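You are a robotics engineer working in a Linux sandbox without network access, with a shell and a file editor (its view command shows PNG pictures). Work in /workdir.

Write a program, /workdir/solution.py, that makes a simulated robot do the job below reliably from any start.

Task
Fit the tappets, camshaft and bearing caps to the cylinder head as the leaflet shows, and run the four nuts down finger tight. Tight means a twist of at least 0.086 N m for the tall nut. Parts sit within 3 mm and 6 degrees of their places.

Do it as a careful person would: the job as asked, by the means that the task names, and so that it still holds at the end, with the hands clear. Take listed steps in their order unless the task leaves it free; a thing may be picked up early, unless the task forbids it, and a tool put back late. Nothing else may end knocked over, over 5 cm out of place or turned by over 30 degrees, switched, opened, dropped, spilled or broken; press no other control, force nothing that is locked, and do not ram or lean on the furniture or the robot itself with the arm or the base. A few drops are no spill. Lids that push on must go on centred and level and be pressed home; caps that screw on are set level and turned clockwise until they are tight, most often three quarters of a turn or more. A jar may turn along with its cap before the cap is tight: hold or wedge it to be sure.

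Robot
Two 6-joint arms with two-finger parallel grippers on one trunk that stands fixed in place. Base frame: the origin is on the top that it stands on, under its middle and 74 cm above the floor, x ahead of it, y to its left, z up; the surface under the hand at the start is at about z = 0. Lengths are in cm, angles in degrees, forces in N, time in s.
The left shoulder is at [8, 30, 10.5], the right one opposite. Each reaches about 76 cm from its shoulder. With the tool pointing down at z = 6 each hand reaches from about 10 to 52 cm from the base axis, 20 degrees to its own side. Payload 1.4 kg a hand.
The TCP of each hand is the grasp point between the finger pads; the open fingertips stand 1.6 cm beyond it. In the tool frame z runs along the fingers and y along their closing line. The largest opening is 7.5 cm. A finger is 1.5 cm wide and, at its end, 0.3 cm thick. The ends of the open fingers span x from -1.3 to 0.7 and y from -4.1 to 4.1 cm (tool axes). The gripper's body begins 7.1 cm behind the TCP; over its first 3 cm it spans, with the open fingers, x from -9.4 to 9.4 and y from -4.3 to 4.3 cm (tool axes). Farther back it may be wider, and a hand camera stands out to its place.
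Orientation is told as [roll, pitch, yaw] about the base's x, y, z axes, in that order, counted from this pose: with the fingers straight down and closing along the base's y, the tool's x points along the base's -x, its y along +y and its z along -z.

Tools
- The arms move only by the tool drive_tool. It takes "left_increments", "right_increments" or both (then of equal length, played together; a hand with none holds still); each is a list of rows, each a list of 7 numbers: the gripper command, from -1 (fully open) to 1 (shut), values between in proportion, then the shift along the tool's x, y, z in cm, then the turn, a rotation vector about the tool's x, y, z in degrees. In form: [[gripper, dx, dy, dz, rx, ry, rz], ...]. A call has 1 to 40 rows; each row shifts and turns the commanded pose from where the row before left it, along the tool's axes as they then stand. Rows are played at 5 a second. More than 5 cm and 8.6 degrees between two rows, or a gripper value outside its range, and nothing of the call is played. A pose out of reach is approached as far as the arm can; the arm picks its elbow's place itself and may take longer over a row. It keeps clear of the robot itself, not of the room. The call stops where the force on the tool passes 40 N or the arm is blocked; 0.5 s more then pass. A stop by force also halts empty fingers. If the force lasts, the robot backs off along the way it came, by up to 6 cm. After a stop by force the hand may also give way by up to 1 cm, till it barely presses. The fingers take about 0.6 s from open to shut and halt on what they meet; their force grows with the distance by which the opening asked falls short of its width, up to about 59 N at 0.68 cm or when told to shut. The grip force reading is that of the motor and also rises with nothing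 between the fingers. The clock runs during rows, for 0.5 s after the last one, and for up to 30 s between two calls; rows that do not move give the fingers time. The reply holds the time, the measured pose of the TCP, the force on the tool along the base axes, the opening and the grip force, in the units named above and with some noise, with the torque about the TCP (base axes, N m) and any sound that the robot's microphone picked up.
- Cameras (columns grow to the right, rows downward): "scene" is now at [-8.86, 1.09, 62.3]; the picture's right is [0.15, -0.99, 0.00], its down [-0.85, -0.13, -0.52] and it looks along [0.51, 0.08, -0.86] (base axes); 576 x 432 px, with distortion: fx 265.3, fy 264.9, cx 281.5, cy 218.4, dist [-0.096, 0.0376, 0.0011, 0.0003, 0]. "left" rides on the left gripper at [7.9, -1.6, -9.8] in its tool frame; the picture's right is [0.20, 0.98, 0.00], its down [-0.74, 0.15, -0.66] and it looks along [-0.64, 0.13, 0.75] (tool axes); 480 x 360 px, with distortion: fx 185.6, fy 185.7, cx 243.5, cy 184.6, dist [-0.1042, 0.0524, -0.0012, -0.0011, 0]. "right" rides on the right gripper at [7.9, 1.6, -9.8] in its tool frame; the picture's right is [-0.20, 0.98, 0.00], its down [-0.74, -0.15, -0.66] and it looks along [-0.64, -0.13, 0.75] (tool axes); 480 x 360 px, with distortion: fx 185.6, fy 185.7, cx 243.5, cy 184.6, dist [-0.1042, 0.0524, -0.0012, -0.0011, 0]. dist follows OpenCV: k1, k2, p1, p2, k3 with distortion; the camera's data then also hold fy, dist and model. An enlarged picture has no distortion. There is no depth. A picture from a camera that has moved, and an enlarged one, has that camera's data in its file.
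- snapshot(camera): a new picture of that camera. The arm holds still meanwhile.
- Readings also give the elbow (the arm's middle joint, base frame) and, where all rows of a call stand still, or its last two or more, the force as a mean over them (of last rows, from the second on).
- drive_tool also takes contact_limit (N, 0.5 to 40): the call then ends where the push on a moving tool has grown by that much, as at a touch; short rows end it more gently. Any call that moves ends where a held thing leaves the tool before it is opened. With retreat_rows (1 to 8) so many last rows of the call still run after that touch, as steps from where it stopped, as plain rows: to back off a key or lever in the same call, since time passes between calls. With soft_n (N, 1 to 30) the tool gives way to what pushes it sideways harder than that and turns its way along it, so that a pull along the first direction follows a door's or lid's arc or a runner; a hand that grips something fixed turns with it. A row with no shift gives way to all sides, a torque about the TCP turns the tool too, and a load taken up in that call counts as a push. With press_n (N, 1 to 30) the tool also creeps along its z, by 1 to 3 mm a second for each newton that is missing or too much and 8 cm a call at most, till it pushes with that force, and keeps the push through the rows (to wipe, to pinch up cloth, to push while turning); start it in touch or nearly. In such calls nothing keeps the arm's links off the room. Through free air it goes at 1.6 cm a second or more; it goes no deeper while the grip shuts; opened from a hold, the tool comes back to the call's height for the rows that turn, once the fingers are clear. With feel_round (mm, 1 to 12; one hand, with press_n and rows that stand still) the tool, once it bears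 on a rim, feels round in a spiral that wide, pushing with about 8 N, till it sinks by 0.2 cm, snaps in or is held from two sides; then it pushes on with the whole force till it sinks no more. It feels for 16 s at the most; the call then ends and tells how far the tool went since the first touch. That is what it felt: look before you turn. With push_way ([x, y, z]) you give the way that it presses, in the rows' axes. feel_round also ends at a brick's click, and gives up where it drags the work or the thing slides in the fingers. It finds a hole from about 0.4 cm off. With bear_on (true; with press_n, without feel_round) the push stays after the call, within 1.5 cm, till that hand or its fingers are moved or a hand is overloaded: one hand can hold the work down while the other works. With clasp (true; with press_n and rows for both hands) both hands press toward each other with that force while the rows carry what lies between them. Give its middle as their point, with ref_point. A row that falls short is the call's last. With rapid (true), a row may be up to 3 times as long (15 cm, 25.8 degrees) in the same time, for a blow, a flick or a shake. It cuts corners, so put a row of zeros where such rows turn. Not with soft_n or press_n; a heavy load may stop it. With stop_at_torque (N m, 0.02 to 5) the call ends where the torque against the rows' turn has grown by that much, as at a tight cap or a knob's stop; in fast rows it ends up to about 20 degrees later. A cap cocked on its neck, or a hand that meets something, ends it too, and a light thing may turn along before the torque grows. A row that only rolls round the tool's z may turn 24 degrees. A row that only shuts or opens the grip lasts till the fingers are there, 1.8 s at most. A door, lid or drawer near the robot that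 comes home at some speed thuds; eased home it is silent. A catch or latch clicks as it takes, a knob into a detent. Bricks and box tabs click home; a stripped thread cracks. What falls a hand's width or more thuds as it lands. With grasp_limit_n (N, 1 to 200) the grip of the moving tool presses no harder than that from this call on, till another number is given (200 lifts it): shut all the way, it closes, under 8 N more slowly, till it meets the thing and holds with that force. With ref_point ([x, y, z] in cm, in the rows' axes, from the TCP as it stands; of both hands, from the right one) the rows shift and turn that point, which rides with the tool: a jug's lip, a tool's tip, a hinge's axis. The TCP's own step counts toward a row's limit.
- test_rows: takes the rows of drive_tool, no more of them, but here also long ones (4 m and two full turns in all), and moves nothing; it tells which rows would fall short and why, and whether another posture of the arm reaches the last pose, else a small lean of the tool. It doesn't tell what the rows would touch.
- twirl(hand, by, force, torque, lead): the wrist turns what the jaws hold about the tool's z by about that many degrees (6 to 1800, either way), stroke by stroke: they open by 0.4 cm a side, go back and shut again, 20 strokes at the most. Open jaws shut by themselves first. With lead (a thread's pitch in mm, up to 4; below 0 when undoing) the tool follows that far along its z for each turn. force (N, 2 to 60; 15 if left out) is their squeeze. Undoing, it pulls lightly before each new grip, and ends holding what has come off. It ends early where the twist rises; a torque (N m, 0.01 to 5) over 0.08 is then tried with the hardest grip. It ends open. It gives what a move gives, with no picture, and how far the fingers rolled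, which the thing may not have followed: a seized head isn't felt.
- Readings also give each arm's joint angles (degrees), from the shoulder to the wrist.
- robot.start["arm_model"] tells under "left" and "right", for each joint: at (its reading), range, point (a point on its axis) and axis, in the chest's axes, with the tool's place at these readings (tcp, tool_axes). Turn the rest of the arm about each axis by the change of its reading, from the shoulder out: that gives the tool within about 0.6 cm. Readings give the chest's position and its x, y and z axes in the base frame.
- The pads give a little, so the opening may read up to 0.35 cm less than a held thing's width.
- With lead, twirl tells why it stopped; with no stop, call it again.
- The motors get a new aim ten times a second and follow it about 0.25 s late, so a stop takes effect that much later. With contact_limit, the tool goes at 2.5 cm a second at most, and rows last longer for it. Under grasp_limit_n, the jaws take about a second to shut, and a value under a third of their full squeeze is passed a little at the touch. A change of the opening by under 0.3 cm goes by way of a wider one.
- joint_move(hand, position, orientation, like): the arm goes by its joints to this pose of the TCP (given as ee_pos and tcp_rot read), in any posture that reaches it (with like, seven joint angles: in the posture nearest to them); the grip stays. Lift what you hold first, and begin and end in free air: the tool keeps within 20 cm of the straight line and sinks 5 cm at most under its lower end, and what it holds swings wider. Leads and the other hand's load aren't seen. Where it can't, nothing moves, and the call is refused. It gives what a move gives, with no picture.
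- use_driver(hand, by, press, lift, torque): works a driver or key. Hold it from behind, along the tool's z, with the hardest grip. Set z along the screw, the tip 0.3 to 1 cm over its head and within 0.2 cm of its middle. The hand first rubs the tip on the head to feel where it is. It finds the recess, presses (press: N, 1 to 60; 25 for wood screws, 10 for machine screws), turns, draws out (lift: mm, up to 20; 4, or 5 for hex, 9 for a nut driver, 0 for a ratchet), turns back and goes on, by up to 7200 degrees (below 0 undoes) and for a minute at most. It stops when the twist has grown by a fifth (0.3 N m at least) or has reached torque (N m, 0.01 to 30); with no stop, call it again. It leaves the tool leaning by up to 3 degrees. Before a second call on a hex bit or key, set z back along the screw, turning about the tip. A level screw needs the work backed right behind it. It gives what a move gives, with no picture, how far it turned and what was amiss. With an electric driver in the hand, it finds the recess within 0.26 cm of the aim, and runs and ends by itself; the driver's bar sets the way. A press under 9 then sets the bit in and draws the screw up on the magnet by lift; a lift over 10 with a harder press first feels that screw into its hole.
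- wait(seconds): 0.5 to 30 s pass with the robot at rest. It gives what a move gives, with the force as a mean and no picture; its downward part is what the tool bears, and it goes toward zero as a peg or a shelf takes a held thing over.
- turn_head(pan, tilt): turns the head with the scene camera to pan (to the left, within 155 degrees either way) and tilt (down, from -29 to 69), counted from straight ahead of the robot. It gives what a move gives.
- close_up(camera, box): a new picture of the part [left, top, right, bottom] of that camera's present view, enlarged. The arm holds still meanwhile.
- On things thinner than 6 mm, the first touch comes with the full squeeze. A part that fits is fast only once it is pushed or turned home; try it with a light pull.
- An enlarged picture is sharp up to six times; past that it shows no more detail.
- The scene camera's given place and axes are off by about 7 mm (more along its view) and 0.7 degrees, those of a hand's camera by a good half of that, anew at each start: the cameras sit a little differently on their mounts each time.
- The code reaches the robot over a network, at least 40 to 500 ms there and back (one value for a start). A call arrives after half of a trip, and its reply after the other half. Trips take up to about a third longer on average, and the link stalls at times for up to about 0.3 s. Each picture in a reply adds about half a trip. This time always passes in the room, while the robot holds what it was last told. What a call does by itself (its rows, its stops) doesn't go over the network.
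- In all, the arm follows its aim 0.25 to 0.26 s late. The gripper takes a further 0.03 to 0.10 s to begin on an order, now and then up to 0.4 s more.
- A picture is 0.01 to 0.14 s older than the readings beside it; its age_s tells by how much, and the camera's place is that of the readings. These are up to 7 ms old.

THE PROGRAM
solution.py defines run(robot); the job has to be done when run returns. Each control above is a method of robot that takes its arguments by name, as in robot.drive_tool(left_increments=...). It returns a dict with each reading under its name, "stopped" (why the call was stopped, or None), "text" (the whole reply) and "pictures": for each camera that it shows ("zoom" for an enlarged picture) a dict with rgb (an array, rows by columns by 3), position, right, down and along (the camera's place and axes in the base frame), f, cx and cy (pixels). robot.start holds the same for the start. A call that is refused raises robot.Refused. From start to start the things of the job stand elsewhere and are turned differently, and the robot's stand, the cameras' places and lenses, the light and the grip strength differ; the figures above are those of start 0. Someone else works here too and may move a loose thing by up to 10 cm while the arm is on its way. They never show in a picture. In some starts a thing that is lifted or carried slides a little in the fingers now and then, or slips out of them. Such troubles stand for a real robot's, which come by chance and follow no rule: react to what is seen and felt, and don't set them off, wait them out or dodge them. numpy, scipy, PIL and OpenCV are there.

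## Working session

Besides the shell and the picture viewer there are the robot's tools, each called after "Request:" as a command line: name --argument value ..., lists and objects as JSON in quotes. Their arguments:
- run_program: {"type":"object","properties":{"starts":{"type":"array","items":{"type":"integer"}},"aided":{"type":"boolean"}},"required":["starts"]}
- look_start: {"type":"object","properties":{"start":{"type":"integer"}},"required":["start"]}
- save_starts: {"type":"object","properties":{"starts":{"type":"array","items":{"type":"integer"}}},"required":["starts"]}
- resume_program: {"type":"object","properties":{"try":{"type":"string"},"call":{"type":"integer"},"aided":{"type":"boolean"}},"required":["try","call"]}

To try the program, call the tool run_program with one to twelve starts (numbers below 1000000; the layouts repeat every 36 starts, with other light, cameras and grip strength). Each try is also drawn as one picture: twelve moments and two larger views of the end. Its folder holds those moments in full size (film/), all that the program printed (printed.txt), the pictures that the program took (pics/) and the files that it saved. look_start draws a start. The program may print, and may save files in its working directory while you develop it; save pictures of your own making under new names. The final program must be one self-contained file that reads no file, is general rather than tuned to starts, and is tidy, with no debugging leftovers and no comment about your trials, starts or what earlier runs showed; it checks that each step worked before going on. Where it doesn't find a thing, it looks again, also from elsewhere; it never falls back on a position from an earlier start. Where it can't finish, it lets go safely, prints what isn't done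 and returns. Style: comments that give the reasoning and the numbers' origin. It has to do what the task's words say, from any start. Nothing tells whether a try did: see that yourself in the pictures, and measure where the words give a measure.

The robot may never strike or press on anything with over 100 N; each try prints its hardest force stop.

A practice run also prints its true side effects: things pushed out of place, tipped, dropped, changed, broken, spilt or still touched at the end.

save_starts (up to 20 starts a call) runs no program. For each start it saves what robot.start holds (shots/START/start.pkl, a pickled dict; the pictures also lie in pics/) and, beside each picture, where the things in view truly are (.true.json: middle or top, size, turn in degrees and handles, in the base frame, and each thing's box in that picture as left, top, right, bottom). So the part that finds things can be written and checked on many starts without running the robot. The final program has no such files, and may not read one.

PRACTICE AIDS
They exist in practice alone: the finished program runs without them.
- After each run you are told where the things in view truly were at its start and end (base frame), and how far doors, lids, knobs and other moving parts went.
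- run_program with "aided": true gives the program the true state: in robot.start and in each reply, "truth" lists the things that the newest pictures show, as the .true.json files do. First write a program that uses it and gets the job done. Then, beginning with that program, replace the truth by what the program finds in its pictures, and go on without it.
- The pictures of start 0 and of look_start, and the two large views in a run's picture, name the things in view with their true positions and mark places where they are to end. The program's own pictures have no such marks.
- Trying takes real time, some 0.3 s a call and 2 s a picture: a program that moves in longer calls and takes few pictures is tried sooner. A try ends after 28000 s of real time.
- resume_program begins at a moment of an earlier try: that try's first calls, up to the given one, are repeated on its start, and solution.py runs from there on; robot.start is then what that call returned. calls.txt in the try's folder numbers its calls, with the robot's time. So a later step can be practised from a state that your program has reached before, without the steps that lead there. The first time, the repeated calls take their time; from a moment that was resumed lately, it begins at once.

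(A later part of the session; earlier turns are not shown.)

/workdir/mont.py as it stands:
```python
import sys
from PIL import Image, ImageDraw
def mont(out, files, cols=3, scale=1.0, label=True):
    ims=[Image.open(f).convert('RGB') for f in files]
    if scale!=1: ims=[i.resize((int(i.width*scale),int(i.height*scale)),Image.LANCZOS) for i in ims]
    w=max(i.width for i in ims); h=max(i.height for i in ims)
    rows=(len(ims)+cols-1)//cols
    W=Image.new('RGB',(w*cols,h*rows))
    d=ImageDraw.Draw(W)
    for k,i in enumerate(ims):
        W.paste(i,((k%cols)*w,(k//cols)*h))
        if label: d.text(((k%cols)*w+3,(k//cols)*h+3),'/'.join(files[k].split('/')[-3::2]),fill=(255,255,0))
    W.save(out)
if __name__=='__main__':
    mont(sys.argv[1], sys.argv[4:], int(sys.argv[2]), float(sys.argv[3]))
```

```bash
cd /workdir; python3 mont.py v/a.png 3 1.1 runs/003_start0/pics/0{35,38,42,36,40,43}_zoom.png; python3 -c "
import pickle
L=pickle.load(open('runs/003_start0/log.pkl','rb'))
print(L[17][2]['text'])
print(L[20][2]['text'][:600])
print(L[35][2]['text'])
"
```

```text
time_s: 19.1
left_ee_pos: [39.71, 29.49, 11.3]
left_tcp_rot: [-0.4, 0.9, 0.0]
left_contact_force: [0.1, 0.6, -0.1]
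left_moment: [0.01, 0.03, -0.01]
left_opening: 7.49
left_finger_force: 0.2
left_joint angles: [0.6, 25.3, 0.0, 76.5, 79.1, 89.6, 0.6]
left_elbow: [19.31, 29.88, 34.4]
right_ee_pos: [34.76, -15.59, 16.0]
right_tcp_rot: [0.3, 0.4, 0.0]
right_contact_force: [-1.0, -1.5, -1.3]
right_moment: [0.06, -0.04, 0.06]
right_opening: 7.49
right_finger_force: 0.1
right_joint angles: [23.3, 21.1, 0.0, 71.5, 87.7, 89.6, 23.3]
right_elbow: [16.6, -25.4, 35.08]
right hand out of reach, approached as far as the arm can: row 3 (row 3: joint 4 at its end (1 is at the shoulder); short by 0.9 cm and 0.0 degrees)
right joints allow a turn about the tool's z of: [90.0, -150.0]
chest position: [0.0, -0.0, 10.52]
chest axes: [[1.0, 0.0, 0.0], [0.0, 1.0, 0.0], [0.0, 0.0, 1.0]]
head pan, tilt: [8.7, 58.8]
time_s: 21.4
left_ee_pos: [39.71, 29.49, 11.3]
left_tcp_rot: [-0.4, 0.9, 0.0]
left_contact_force: [0.5, -0.4, 1.4]
left_moment: [0.01, 0.01, -0.02]
left_opening: 7.49
left_finger_force: 0.1
left_joint angles: [0.6, 25.3, 0.0, 76.5, 79.1, 89.6, 0.6]
left_elbow: [19.31, 29.88, 34.4]
right_ee_pos: [34.05, -12.78, 16.41]
right_tcp_rot: [0.4, -1.1, 7.6]
right_contact_force: [-4.5, -1.4, -1.8]
right_moment: [0.04, 0.02, -0.05]
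right_opening: 7.49
right_finger_force: 0.0
right_joint angles: [28.8, 21.9, 0.0, 69.2, 87.7, 90.0, 21.1]
right_elbow: [16.41, -24.31, 35.0]
right hand out of reach, approache
time_s: 36.0
left_ee_pos: [39.71, 29.49, 11.3]
left_tcp_rot: [-0.4, 0.9, 0.0]
left_contact_force: [0.2, -0.6, 0.8]
left_moment: [-0.02, 0.05, 0.0]
left_opening: 7.49
left_finger_force: 0.2
left_joint angles: [0.6, 25.3, 0.0, 76.5, 79.1, 89.6, 0.6]
left_elbow: [19.31, 29.88, 34.4]
right_ee_pos: [30.21, -3.76, 15.63]
right_tcp_rot: [-0.6, 0.0, -44.9]
right_contact_force: [2.8, 0.2, 1.0]
right_moment: [0.05, 0.02, 0.09]
right_opening: 7.49
right_finger_force: 0.2
right_joint angles: [40.3, 20.5, 0.0, 73.2, 87.0, 90.1, 85.2]
right_elbow: [14.6, -22.71, 35.19]
right joints allow a turn about the tool's z of: [30.0, -20.0]
chest position: [0.0, -0.0, 10.52]
chest axes: [[1.0, 0.0, 0.0], [0.0, 1.0, 0.0], [0.0, 0.0, 1.0]]
head pan, tilt: [8.7, 58.8]
```

View /workdir/v/a.png

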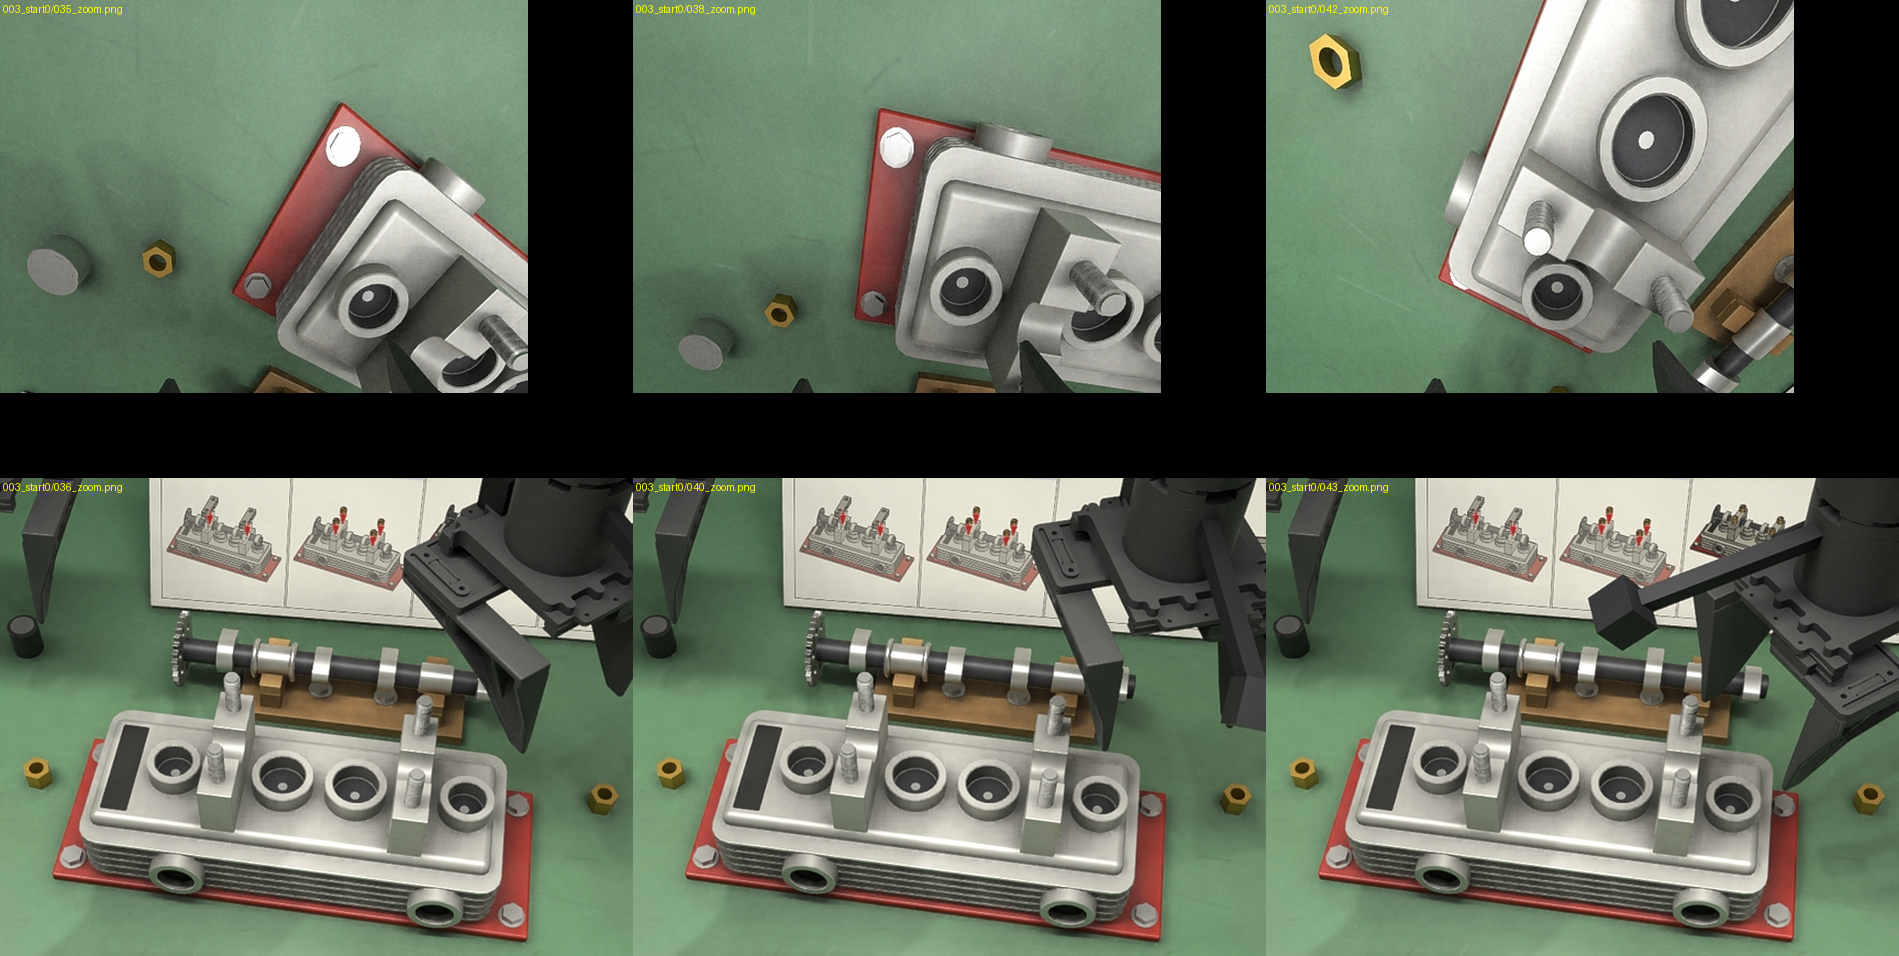

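```bash
cd /workdir; cat > kin0.py <<'EOF'
import numpy as np, pickle
from scipy.spatial.transform import Rotation as Rot
R0=np.diag([-1.,1,-1])
def rpy(r,p,y): return Rot.from_euler('xyz',[r,p,y],degrees=True).as_matrix()@R0
def rod(a,t):
    K=np.array([[0,-a[2],a[1]],[a[2],0,-a[0]],[-a[1],a[0],0]])
    return np.eye(3)+np.sin(t)*K+(1-np.cos(t))*K@K
class Kin:
    def __init__(s,start,h):
        m=start['arm_model'][h]; I=[0,1,3,4,5,6]; c=np.array(start['chest position'])
        s.q0=np.array(m['at'])[I]; s.rng=np.array(m['range'])[I]
        s.P=np.array(m['point'])[I]+c; s.A=np.array(m['axis'])[I]; s.A/=np.linalg.norm(s.A,axis=1)[:,None]
        s.p=np.array(m['tcp'])+c; s.R=Rot.from_matrix(np.array(m['tool_axes']).T).as_matrix()
    def fk(s,q,full=False):
        R=np.eye(3);t=np.zeros(3);Ps=[];As=[]
        for i in range(6):
            Ps.append(R@s.P[i]+t);As.append(R@s.A[i])
            Q=rod(s.A[i],np.radians(q[i]-s.q0[i]))
            t=t+R@(s.P[i]-Q@s.P[i]);R=R@Q
        if full: return R@s.p+t,R@s.R,np.array(Ps),np.array(As)
        return R@s.p+t,R@s.R
    def ik(s,p,R,q,n=30):
        q=np.array(q,float)
        for _ in range(n):
            pp,RR,P,A=s.fk(q,True)
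            e=np.r_[p-pp,20*Rot.from_matrix(R@RR.T).as_rotvec()]
            if np.linalg.norm(e)<1e-3: break
            J=np.r_[np.cross(A,pp-P).T,20*A.T]
            d=np.degrees(np.linalg.solve(J.T@J+0.5*np.eye(6),J.T@e))
            q+=d*min(1,30/np.abs(d).max())
        return q,np.linalg.norm(e)
if __name__=='__main__':
    np.set_printoptions(precision=3,suppress=True,linewidth=200)
    for sn in (0,3,17):
      st=pickle.load(open(f'shots/{sn}/start.pkl','rb'))
      for h in ('left','right'):
        k=Kin(st,h)
        p,R,P,A=k.fk([0,0,90,0,90,0],True)
        print(sn,h,p,'\n',R.T.ravel(),'\n',P.ravel(),'\n',A.ravel())
    L=pickle.load(open('runs/003_start0/log.pkl','rb'))
    k=Kin(L[0][2],'right')
    for n,kw,r in L:
        if 'right_ee_pos' in r and n!='start' and len(kw['right_increments'])>1:
            q=np.array(r['right_joint angles'])[[0,1,3,4,5,6]]
            p,R=k.fk(q); print(p-r['right_ee_pos'],Rot.from_matrix(R@rpy(*r['right_tcp_rot']).T).as_rotvec(degrees=True))
    for yaw in (0,45,90):
      print('yaw rel radial',yaw)
      for z in (1,4,8,11,14,16,18,20):
        ok=[]
        for r in range(5,60):
            q,e=k.ik(np.array([6+r,-30,z]),rpy(0,0,yaw),k.q0)
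            if e<0.01 and (q>k.rng[:,0]).all() and (q<k.rng[:,1]).all(): ok.append(r)
        print(z,ok[:1],ok[-1:],len(ok))
EOF
python3 kin0.py
```

```text
0 left [56.527 30.004 38.52 ] 
 [ 0. -0. -1. -0.  1. -0.  1.  0.  0.] 
 [ 6.    30.     6.43   8.    29.999 10.52   7.994 29.995 36.922 32.496 30.002 42.92  39.896 29.999 46.875 43.427 30.006 42.928] 
 [ 0.  0. -1. -0.  1.  0. -0.  1.  0. -0.  1.  0. -0. -0.  1. -1. -0. -0.]
0 right [ 56.526 -30.003  38.524] 
 [ 0.  0. -1.  0.  1.  0.  1. -0.  0.] 
 [  6.    -30.      6.43    8.    -29.996  10.52    7.999 -30.001  36.92   32.497 -29.997  42.919  39.898 -29.998  46.871  43.423 -29.998  42.919] 
 [ 0.  0.  1.  0.  1.  0.  0.  1. -0.  0.  1. -0. -0. -0. -1.  1. -0.  0.]
3 left [56.532 29.995 38.498] 
 [-0. -0. -1.  0.  1. -0.  1. -0. -0.] 
 [ 6.01  30.     6.41   8.01  29.996 10.5    8.012 30.    36.905 32.507 29.997 42.901 39.902 29.998 46.855 43.438 30.    42.904] 
 [ 0.  0. -1.  0.  1.  0.  0.  1.  0.  0.  1.  0.  0. -0.  1. -1.  0.  0.]
3 right [ 56.535 -29.998  38.493] 
 [-0.  0. -1. -0.  1.  0.  1.  0. -0.] 
 [  6.01  -30.      6.41    8.01  -29.997  10.5     8.007 -29.994  36.901  32.51  -29.995  42.902  39.913 -29.995  46.851  43.438 -30.002  42.895] 
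 [ 0.  0.  1. -0.  1.  0. -0.  1.  0. -0.  1. -0. -0. -0. -1.  1.  0. -0.]
17 left [56.509 30.029 38.518] 
 [ 0.  0. -1. -0.  1.  0.  1.  0.  0.] 
 [ 5.98  30.02   6.42   7.98  30.02  10.51   7.975 30.019 36.914 32.477 30.02  42.915 39.873 30.019 46.869 43.408 30.023 42.919] 
 [ 0.  0. -1. -0.  1.  0. -0.  1.  0. -0.  1.  0. -0. -0.  1. -1. -0. -0.]
17 right [ 56.506 -29.972  38.511] 
 [ 0.  0. -1. -0.  1.  0.  1.  0.  0.] 
 [  5.98  -29.98    6.42    7.98  -29.977  10.51    7.978 -29.98   36.91   32.477 -29.98   42.911  39.873 -29.982  46.863  43.401 -29.978  42.917] 
 [ 0.  0.  1. -0.  1.  0. -0.  1.  0. -0.  1.  0.  0. -0. -1.  1.  0.  0.]
[-0.02   0.     0.036] [ 0.004  0.057 -0.012]
[-0.026 -0.017  0.038] [-0.046  0.036 -0.007]
[-0.019 -0.006  0.024] [ 0.04  -0.013  0.089]
[ 0.02  -0.035  0.013] [-0.003 -0.095 -0.01 ]
[ 0.01   0.001 -0.027] [-0.046 -0.035 -0.009]
[ 0.017 -0.007  0.023] [ 0.111 -0.001 -0.003]
[-0.011  0.001  0.036] [ 0.054  0.064 -0.009]
[-0.018 -0.015 -0.005] [-0.097  0.049 -0.007]
yaw rel radial 0
1 [5] [46] 42
4 [5] [45] 41
8 [5] [43] 39
11 [5] [40] 36
14 [9] [36] 28
16 [13] [32] 20
18 [22] [23] 2
20 [] [] 0
yaw rel radial 45
1 [5] [48] 44
4 [5] [46] 42
8 [5] [44] 40
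11 [6] [41] 36
14 [10] [37] 28
16 [14] [33] 20
18 [23] [24] 2
20 [] [] 0
yaw rel radial 90
1 [5] [51] 47
4 [5] [49] 45
8 [5] [47] 43
11 [8] [44] 37
14 [12] [40] 29
16 [16] [36] 21
18 [26] [27] 2
20 [] [] 0
```

```bash
cd /workdir; cat > explib.py <<'EOF'
import numpy as np, pickle, time, os
from scipy.spatial.transform import Rotation as Rot
np.set_printoptions(precision=2,suppress=True,linewidth=200)
R0=np.diag([-1.,1,-1])
def rpy(r,p,y): return Rot.from_euler('xyz',[r,p,y],degrees=True).as_matrix()@R0
def to_rpy(R): return Rot.from_matrix(R@R0).as_euler('xyz',degrees=True)
def rod(a,t):
    K=np.array([[0,-a[2],a[1]],[a[2],0,-a[0]],[-a[1],a[0],0]])
    return np.eye(3)+np.sin(t)*K+(1-np.cos(t))*K@K
JI=[0,1,3,4,5,6]
class Kin:
    def __init__(s,start,h):
        m=start['arm_model'][h]; I=JI; c=np.array(start['chest position'])
        s.q0=np.array(m['at'])[I]; s.rng=np.array(m['range'])[I]
        s.P=np.array(m['point'])[I]+c; s.A=np.array(m['axis'])[I]; s.A/=np.linalg.norm(s.A,axis=1)[:,None]
        s.p=np.array(m['tcp'])+c; s.R=Rot.from_matrix(np.array(m['tool_axes']).T).as_matrix()
    def fk(s,q,full=False):
        R=np.eye(3);t=np.zeros(3);Ps=[];As=[]
        for i in range(6):
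            Ps.append(R@s.P[i]+t);As.append(R@s.A[i])
            Q=rod(s.A[i],np.radians(q[i]-s.q0[i]))
            t=t+R@(s.P[i]-Q@s.P[i]);R=R@Q
        if full: return R@s.p+t,R@s.R,np.array(Ps),np.array(As)
        return R@s.p+t,R@s.R
    def ik(s,p,R,q,n=40):
        q=np.array(q,float)
        for _ in range(n):
            pp,RR,P,A=s.fk(q,True)
            e=np.r_[p-pp,20*Rot.from_matrix(R@RR.T).as_rotvec()]
            if np.linalg.norm(e)<1e-3: break
            J=np.r_[np.cross(A,pp-P).T,20*A.T]
            d=np.degrees(np.linalg.solve(J.T@J+0.5*np.eye(6),J.T@e))
            q+=d*min(1,30/np.abs(d).max())
        return q,np.linalg.norm(e)
    def margin(s,q): return min((q-s.rng[:,0]).min(),(s.rng[:,1]-q).min())
def lean(h,p,yaw,deg):
    """tool down, turned by yaw, tip leaning outward from the arm's base by deg"""
    d=np.array([p[0]-6,p[1]-(30 if h=='left' else -30),0.]); d/=np.linalg.norm(d)
    return rod(np.cross(d,[0,0,1.]),np.radians(deg))@rpy(0,0,yaw)
class Rec:
    def __init__(s,robot,start0=None):
        s.robot=robot; s.log=[('start',{},robot.start)]; s.last=robot.start; s.grip={'left':-1,'right':-1}
        st=robot.start if 'arm_model' in robot.start else start0
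        s.k={h:Kin(st,h) for h in s.grip}
    def call(s,name,**kw):
        t=time.time()
        r=getattr(s.robot,name)(**kw)
        s.log.append((name,kw,r))
        if 'time_s' in r: s.last=r
        s.dt=time.time()-t
        return r
    def q(s,h): return np.array(s.last[h+'_joint angles'])[JI]
    def pose(s,h): return np.array(s.last[h+'_ee_pos']), rpy(*s.last[h+'_tcp_rot'])
    def torows(s,poses,g):
        return [[g]+list(map(float,a[1].T@(b[0]-a[0])))+list(map(float,Rot.from_matrix(a[1].T@b[1]).as_rotvec(degrees=True))) for a,b in zip(poses,poses[1:])]
    def extra(s,r):
        return [l for l in r['text'].split('\n') if not l.startswith(('time_s','left_','right_','chest','head pan')) and 'allow a turn' not in l]
    def report(s,h,p,R,r):
        q,Q=s.pose(h)
        print(len(s.log)-1,h,'go',p,'err',q-p,Rot.from_matrix(Q@R.T).as_rotvec(degrees=True),'F',r[h+'_contact_force'],'op',r[h+'_opening'],r[h+'_finger_force'],r['stopped'],'dt %.1f'%s.dt,'t',r['time_s'],s.extra(r))
    def go(s,h,p,R,g=None,step=2.0,ang=6.0,hold=0,**kw):
        if g is not None: s.grip[h]=g
        p0,Ra=s.pose(h); p=np.array(p,float)
        rv=Rot.from_matrix(Ra.T@R).as_rotvec()
        n=int(max(1,np.ceil(np.linalg.norm(p-p0)/step),np.ceil(np.degrees(np.linalg.norm(rv))/ang)))
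        poses=[(p0+(p-p0)*i/n,Ra@Rot.from_rotvec(rv*i/n).as_matrix()) for i in range(n+1)]
        rows=s.torows(poses,s.grip[h])+[[s.grip[h],0,0,0,0,0,0]]*hold
        r=s.call('drive_tool',**{h+'_increments':rows},**kw)
        s.report(h,p,R,r)
        return r
    def goj(s,h,p,R,g=None,hold=0,q=None):
        if g is not None: s.grip[h]=g
        k=s.k[h]; q0=s.q(h)
        if q is None:
            p=np.array(p,float)
            q,e=k.ik(p,R,k.q0)
            if e>0.01 or k.margin(q)<1: print('UNREACHABLE',h,p,q,e); return None
        else: p,R=k.fk(q)
        n=1
        while True:
            rows=s.torows([k.fk(q0+(q-q0)*i/n) for i in range(n+1)],s.grip[h])
            a=np.array(rows)
            if np.linalg.norm(a[:,1:4],axis=1).max()<3 and np.linalg.norm(a[:,4:],axis=1).max()<8: break
            n+=1
        rows+=[[s.grip[h],0,0,0,0,0,0]]*hold
        for i in range(0,len(rows),40): r=s.call('drive_tool',**{h+'_increments':rows[i:i+40]})
        s.report(h,p,R,r)
        return r
    def settle(s,h,p,R,n=4,tol=0.05):
        for i in range(n):
            q,Q=s.pose(h)
            if np.linalg.norm(q-p)<tol and np.linalg.norm(Rot.from_matrix(Q@R.T).as_rotvec(degrees=True))<0.5: break
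            s.go(h,p,R)
    def gripper(s,h,g,n=4,**kw):
        s.grip[h]=g
        r=s.call('drive_tool',**{h+'_increments':[[g,0,0,0,0,0,0]]*n},**kw)
        print(len(s.log)-1,h,'grip',g,'op',r[h+'_opening'],r[h+'_finger_force'],r['stopped'],s.extra(r))
        return r
    def zoom(s,cam,box): return s.call('close_up',camera=cam,box=[int(v) for v in box])
    def snap(s,cam): return s.call('snapshot',camera=cam)
    def truth(s,name=''):
        r=s.log[-1][2]
        return [(t['name'],t['centre'],t['yaw'],t['tilt']) for t in r.get('truth',[]) if name in t['name']]
    def save(s): pickle.dump(s.log,open('log.pkl','wb'))
EOF
cat > e2.py <<'EOF'
def run(robot):
    b=Rec(robot)
    try:
        for h,sg in (('right',1),('left',-1)):
            k=b.k[h]
            b.goj(h,[32,-sg*22,19],lean(h,[32,-sg*22],0,12))
            for p,yaw,ln in [([32,-3,19],0,15),([33,3,19],45,20),([30,5,20],90,20),([36,5,21],0,28),([26,5,19],0,15),([30,0,17],135,8),([32,10,19],60,30),([32,0,17],-30,12),([22,4,19],30,15)]:
                p=np.array([p[0],sg*p[1]+(4 if h=='left' else 0),p[2]],float)
                if b.goj(h,p,lean(h,p,sg*yaw,ln)) is None: continue
                b.snap(h)
                b.zoom(h,[120,10,360,190])
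                b.zoom('scene',[210,90,370,210])
            b.goj(h,[32,-sg*22,19],lean(h,[32,-sg*22],0,12))
            b.goj(h,[30,-sg*35,14],rpy(0,0,0))
    finally:
        b.save()
EOF
cat explib.py e2.py > solution.py
```

```text
(no output)
```

Request:
run_program --starts '[0]' --aided true

```text
start 0: the program ran to its end; ended at 89 s after 78 calls; force stops 0; side effects: none; picture: runs/004_start0/film.png
truly, at the start (base frame, cm): small black tappet middle [30.5, -31.6, 1.3], turned 115.0 degrees; large bright tappet middle [40.4, -19.7, 1.3], turned 8.0 degrees; small black tappet middle [45.5, 30.3, 1.3], turned -165.0 degrees; bearing cap middle [16.4, 13.5, 0.9], turned 9.0 degrees; bearing cap middle [44.7, -34.1, 0.9], turned -100.0 degrees; camshaft middle [44.0, 5.7, 3.7], turned -90.0 degrees; tall nut middle [33.2, 26.0, 0.7], turned 112.0 degrees; tall nut middle [21.5, 31.1, 0.7], turned -91.0 degrees; tall nut middle [37.2, -14.6, 0.7], turned -3.0 degrees; tall nut middle [17.3, -1.7, 0.7], turned 81.0 degrees; leaflet middle [61.8, 1.2, 13.3], turned -87.0 degrees
truly, at the end (base frame, cm): small black tappet middle [30.5, -31.6, 1.3], turned 115.0 degrees; large bright tappet middle [40.4, -19.7, 1.3], turned 8.0 degrees; large bright tappet middle [22.6, 41.3, 1.3], turned -161.0 degrees; small black tappet middle [45.5, 30.3, 1.3], turned -165.0 degrees; bearing cap middle [16.4, 13.5, 0.9], turned 9.0 degrees; bearing cap middle [44.7, -34.1, 0.9], turned -100.0 degrees; camshaft middle [44.0, 5.7, 3.7], turned -90.0 degrees; tall nut middle [33.2, 26.0, 0.7], turned 112.0 degrees; tall nut middle [21.5, 31.1, 0.7], turned -91.0 degrees; tall nut middle [37.2, -14.6, 0.7], turned -3.0 degrees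; tall nut middle [17.3, -1.7, 0.7], turned 81.0 degrees
9 -0.18] F [-3.8, -5.4, -5.9] op 7.49 0.0 None dt 1.8 t 11.2 []
14 right go [36.  5. 21.] err [-0.05  0.06 -0.15] [-0.76 -0.17  1.14] F [-1.2, 0.6, -1.2] op 7.49 0.2 None dt 2.7 t 15.9 []
18 right go [26.  5. 19.] err [0.3  0.43 0.29] [ 1.38 -0.55 -0.57] F [6.2, 7.9, 5.2] op 7.49 0.1 None dt 1.7 t 19.0 []
22 right go [30.  0. 17.] err [-0.13 -0.08  0.12] [-0.02  0.33 -0.56] F [-0.5, -2.0, -1.7] op 7.49 0.2 None dt 3.7 t 25.0 []
26 right go [32. 10. 19.] err [-0.51 -0.57  0.27] [-0.67 -0.48  0.91] F [-5.2, -9.3, -7.0] op 7.49 0.0 None dt 2.6 t 29.2 []
30 right go [32.  0. 17.] err [ 0.23  0.61 -0.39] [ 0.21 -0.06 -0.16] F [7.5, 6.8, 5.6] op 7.49 0.0 None dt 2.7 t 34.1 []
34 right go [22.  4. 19.] err [ 0.15 -0.14 -0.4 ] [-0.5   0.72 -0.88] F [-2.5, -5.3, -5.8] op 7.49 0.0 None dt 2.2 t 38.2 []
38 right go [ 32. -22.  19.] err [0.12 0.06 0.31] [ 0.8  -0.44  0.43] F [5.4, 2.1, 5.1] op 7.49 0.1 None dt 2.2 t 42.8 []
39 right go [ 30. -35.  14.] err [-0.15  0.23  0.32] [ 0.1 -1.   0. ] F [0.8, 0.0, 3.2] op 7.49 0.0 None dt 2.1 t 44.7 []
40 left go [32. 22. 19.] err [0.5  0.   0.21] [-0.12 -0.24 -0.18] F [5.0, 0.9, 3.4] op 7.49 0.1 None dt 1.5 t 46.5 []
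41 left go [32.  7. 19.] err [-0.59  0.22 -0.19] [0.55 0.49 0.22] F [-4.5, 4.8, -4.7] op 7.49 0.1 None dt 1.6 t 48.5 []
45 left go [33.  1. 19.] err [-0.02 -0.01 -0.03] [-0.52  0.21  0.58] F [0.6, 1.7, 0.5] op 7.49 0.1 None dt 1.3 t 52.0 []
49 left go [30. -1. 20.] err [ 0.14 -0.4  -0.37] [-0.1   0.16 -0.01] F [1.7, -0.4, 1.3] op 7.49 0.0 None dt 1.4 t 55.6 []
53 left go [36. -1. 21.] err [-0.41  0.35 -0.25] [ 1.42  0.22 -1.26] F [-0.9, -0.1, -1.9] op 7.49 0.1 None dt 3.0 t 60.4 []
57 left go [26. -1. 19.] err [ 0.83 -0.57  0.18] [-1.28 -0.86  0.31] F [6.3, -6.5, 6.4] op 7.49 0.0 None dt 1.4 t 63.5 []
61 left go [30.  4. 17.] err [-0.36  0.05 -0.13] [0.08 0.62 0.82] F [-0.6, 3.1, -3.4] op 7.49 0.0 None dt 3.1 t 69.5 []
65 left go [32. -6. 19.] err [-0.56  0.61  0.29] [ 0.68 -0.36 -0.94] F [-4.8, 7.9, -7.0] op 7.49 0.1 None dt 2.3 t 74.1 []
69 left go [32.  4. 17.] err [ 0.4  -0.76 -0.28] [-0.44 -0.62 -0.35] F [4.0, -4.2, 1.5] op 7.49 0.0 None dt 2.7 t 78.9 []
73 left go [22.  0. 19.] err [ 0.    0.19 -0.3 ] [0.45 1.11 1.27] F [4.0, -5.0, 3.5] op 7.49 0.0 None dt 2.9 t 82.9 []
77 left go [32. 22. 19.] err [ 0.44 -0.54  0.15] [-0.61 -0.64 -0.59] F [5.6, -2.6, 4.5] op 7.49 0.1 None dt 2.1 t 87.2 []
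78 left go [30. 35. 14.] err [-0.18  0.09  0.57] [ 0.1 -1.2  0.1] F [0.4, -1.3, 1.5] op 7.49 0.1 None dt 2.4 t 89.2 []
```

```bash
cd /workdir; d=$(ls -d runs/* | tail -1); ls $d/pics/*.png | xargs -n1 basename | tr '\n' ' '; python3 mont.py v/a.png 4 1 $d/pics/*_{right,left}.png
```

```text
000_left.png 000_right.png 000_scene.png 003_right.png 004_zoom.png 005_zoom.png 008_right.png 009_zoom.png 010_zoom.png 013_right.png 014_zoom.png 015_zoom.png 017_right.png 019_zoom.png 020_zoom.png 022_right.png 023_zoom.png 024_zoom.png 027_right.png 028_zoom.png 029_zoom.png 031_right.png 032_zoom.png 034_zoom.png 036_right.png 037_zoom.png 038_zoom.png 041_right.png 042_zoom.png 043_zoom.png 050_left.png 051_zoom.png 052_zoom.png 054_left.png 055_zoom.png 056_zoom.png 059_left.png 060_zoom.png 061_zoom.png 063_left.png 065_zoom.png 066_zoom.png 068_left.png 069_zoom.png 070_zoom.png 073_left.png 074_zoom.png 075_zoom.png 077_left.png 078_zoom.png 080_zoom.png 082_left.png 083_zoom.png 084_zoom.png 087_left.png 088_zoom.png 089_zoom.png 
```

View /workdir/v/a.png

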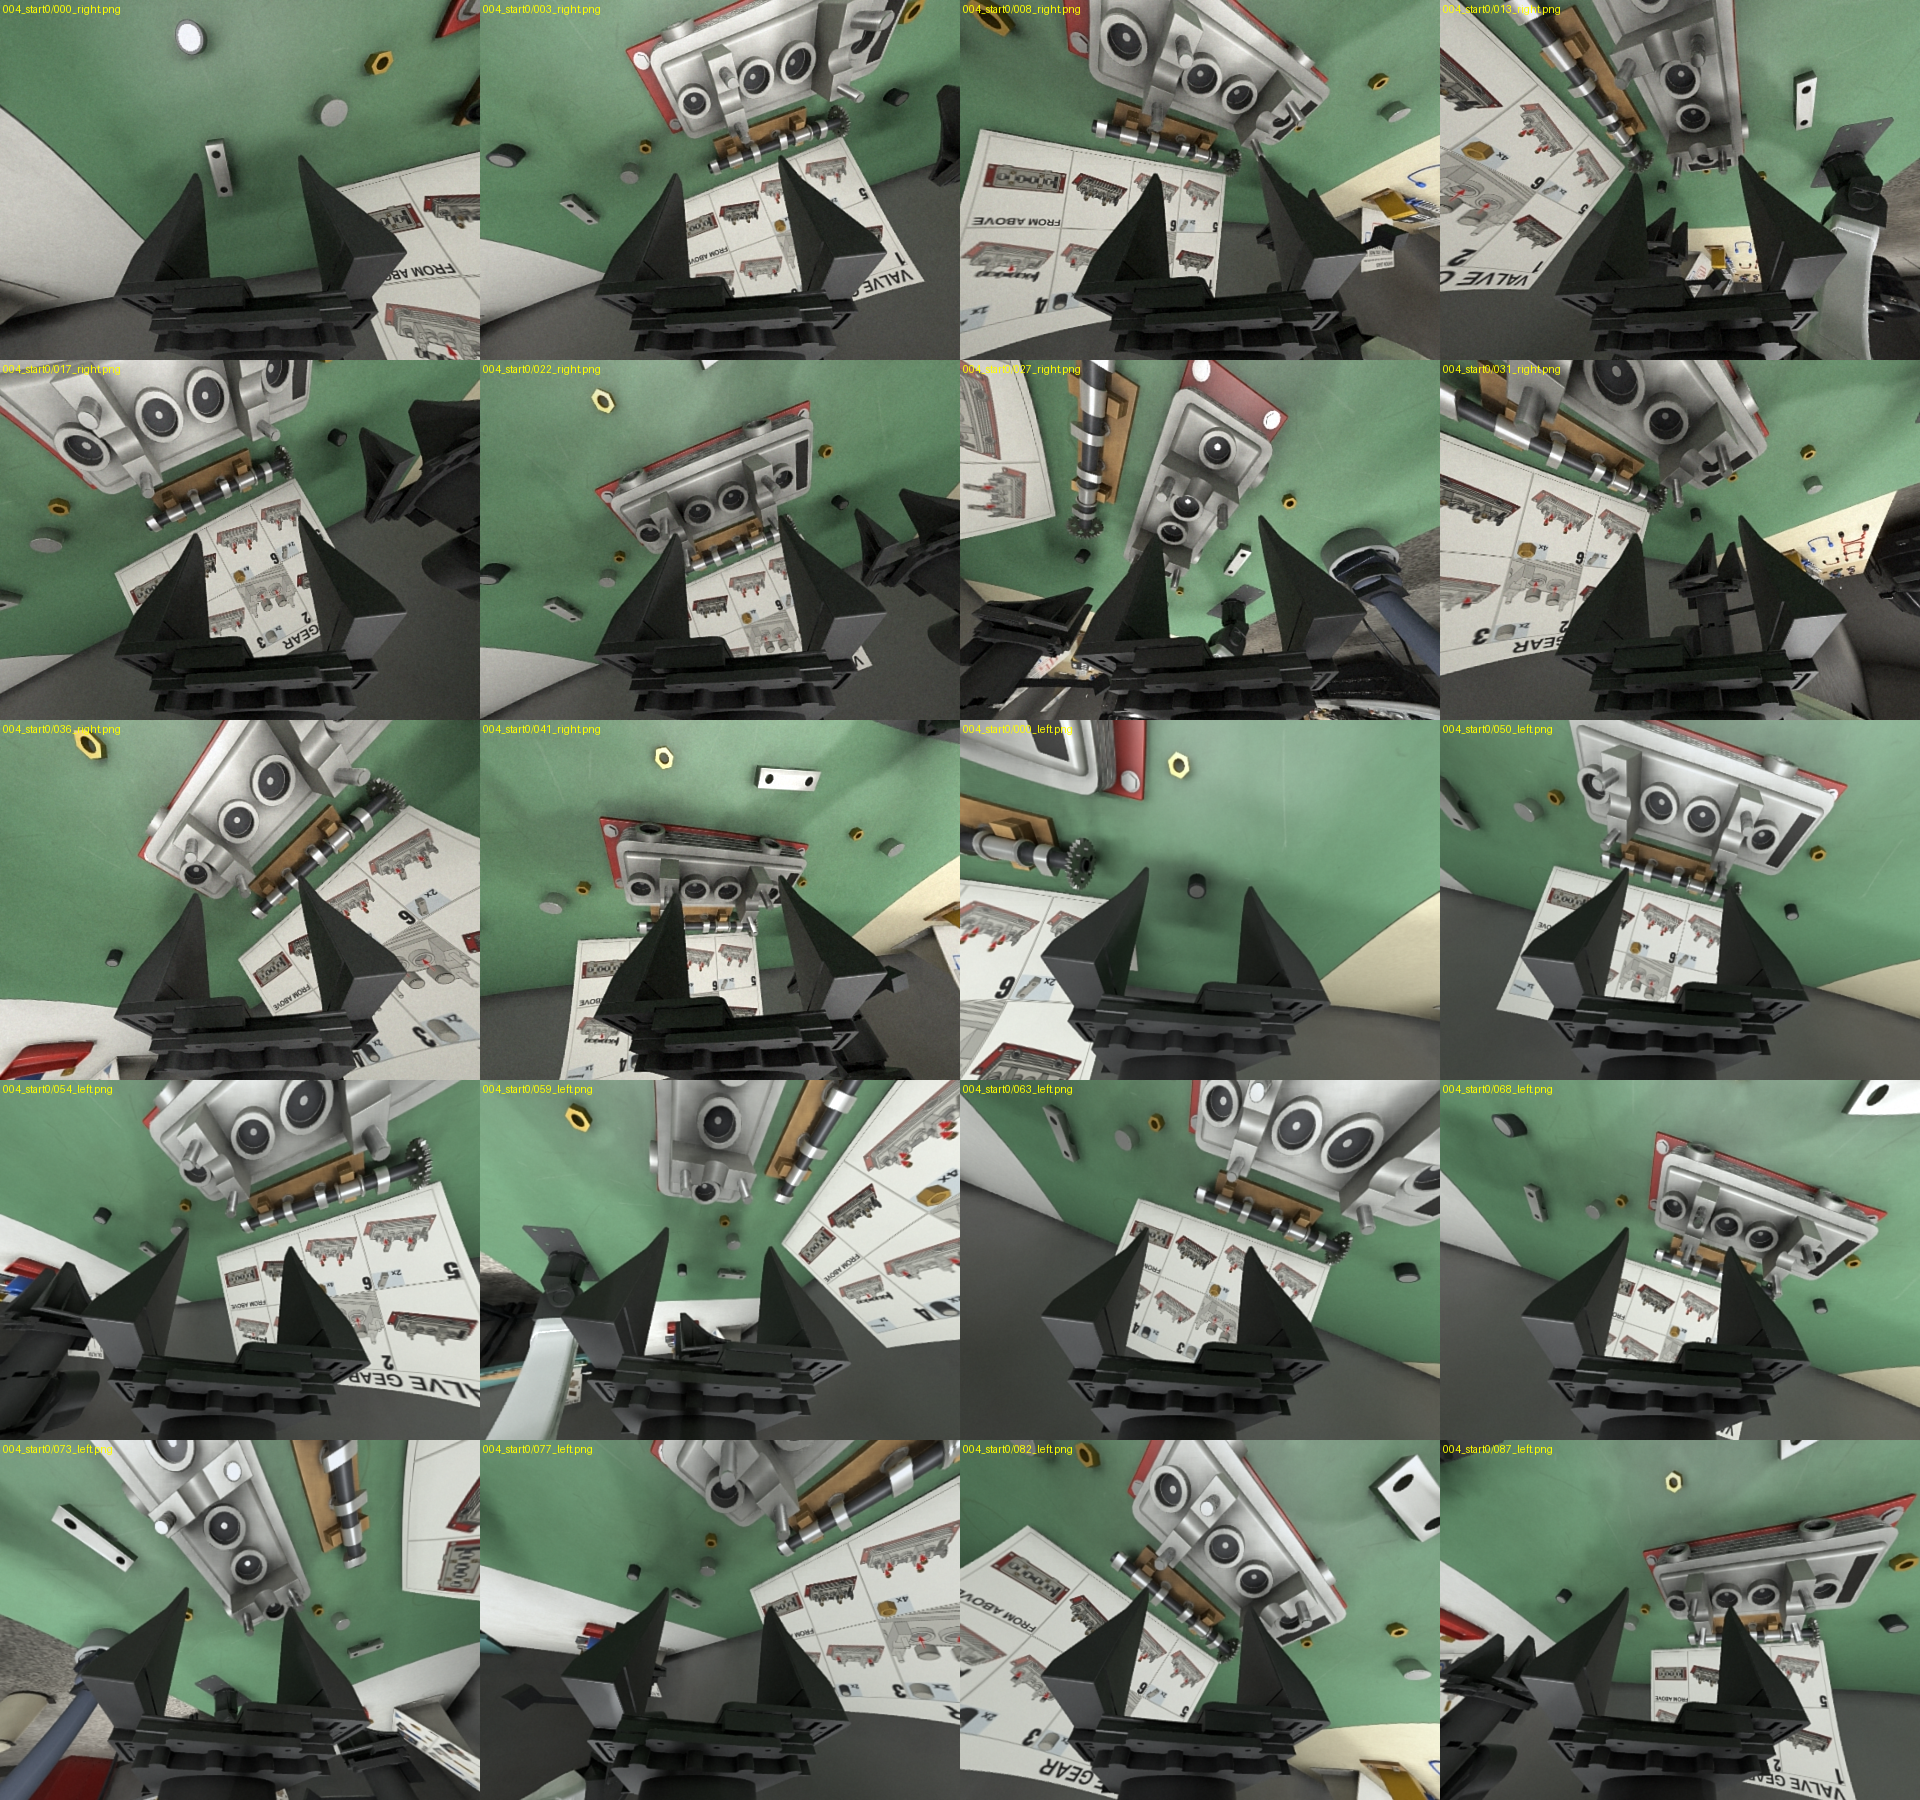

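```bash
cd /workdir; d=runs/004_start0; python3 mont.py v/a.png 2 2 $d/pics/{004,023,051,083}_zoom.png
```

```text
(no output)
```

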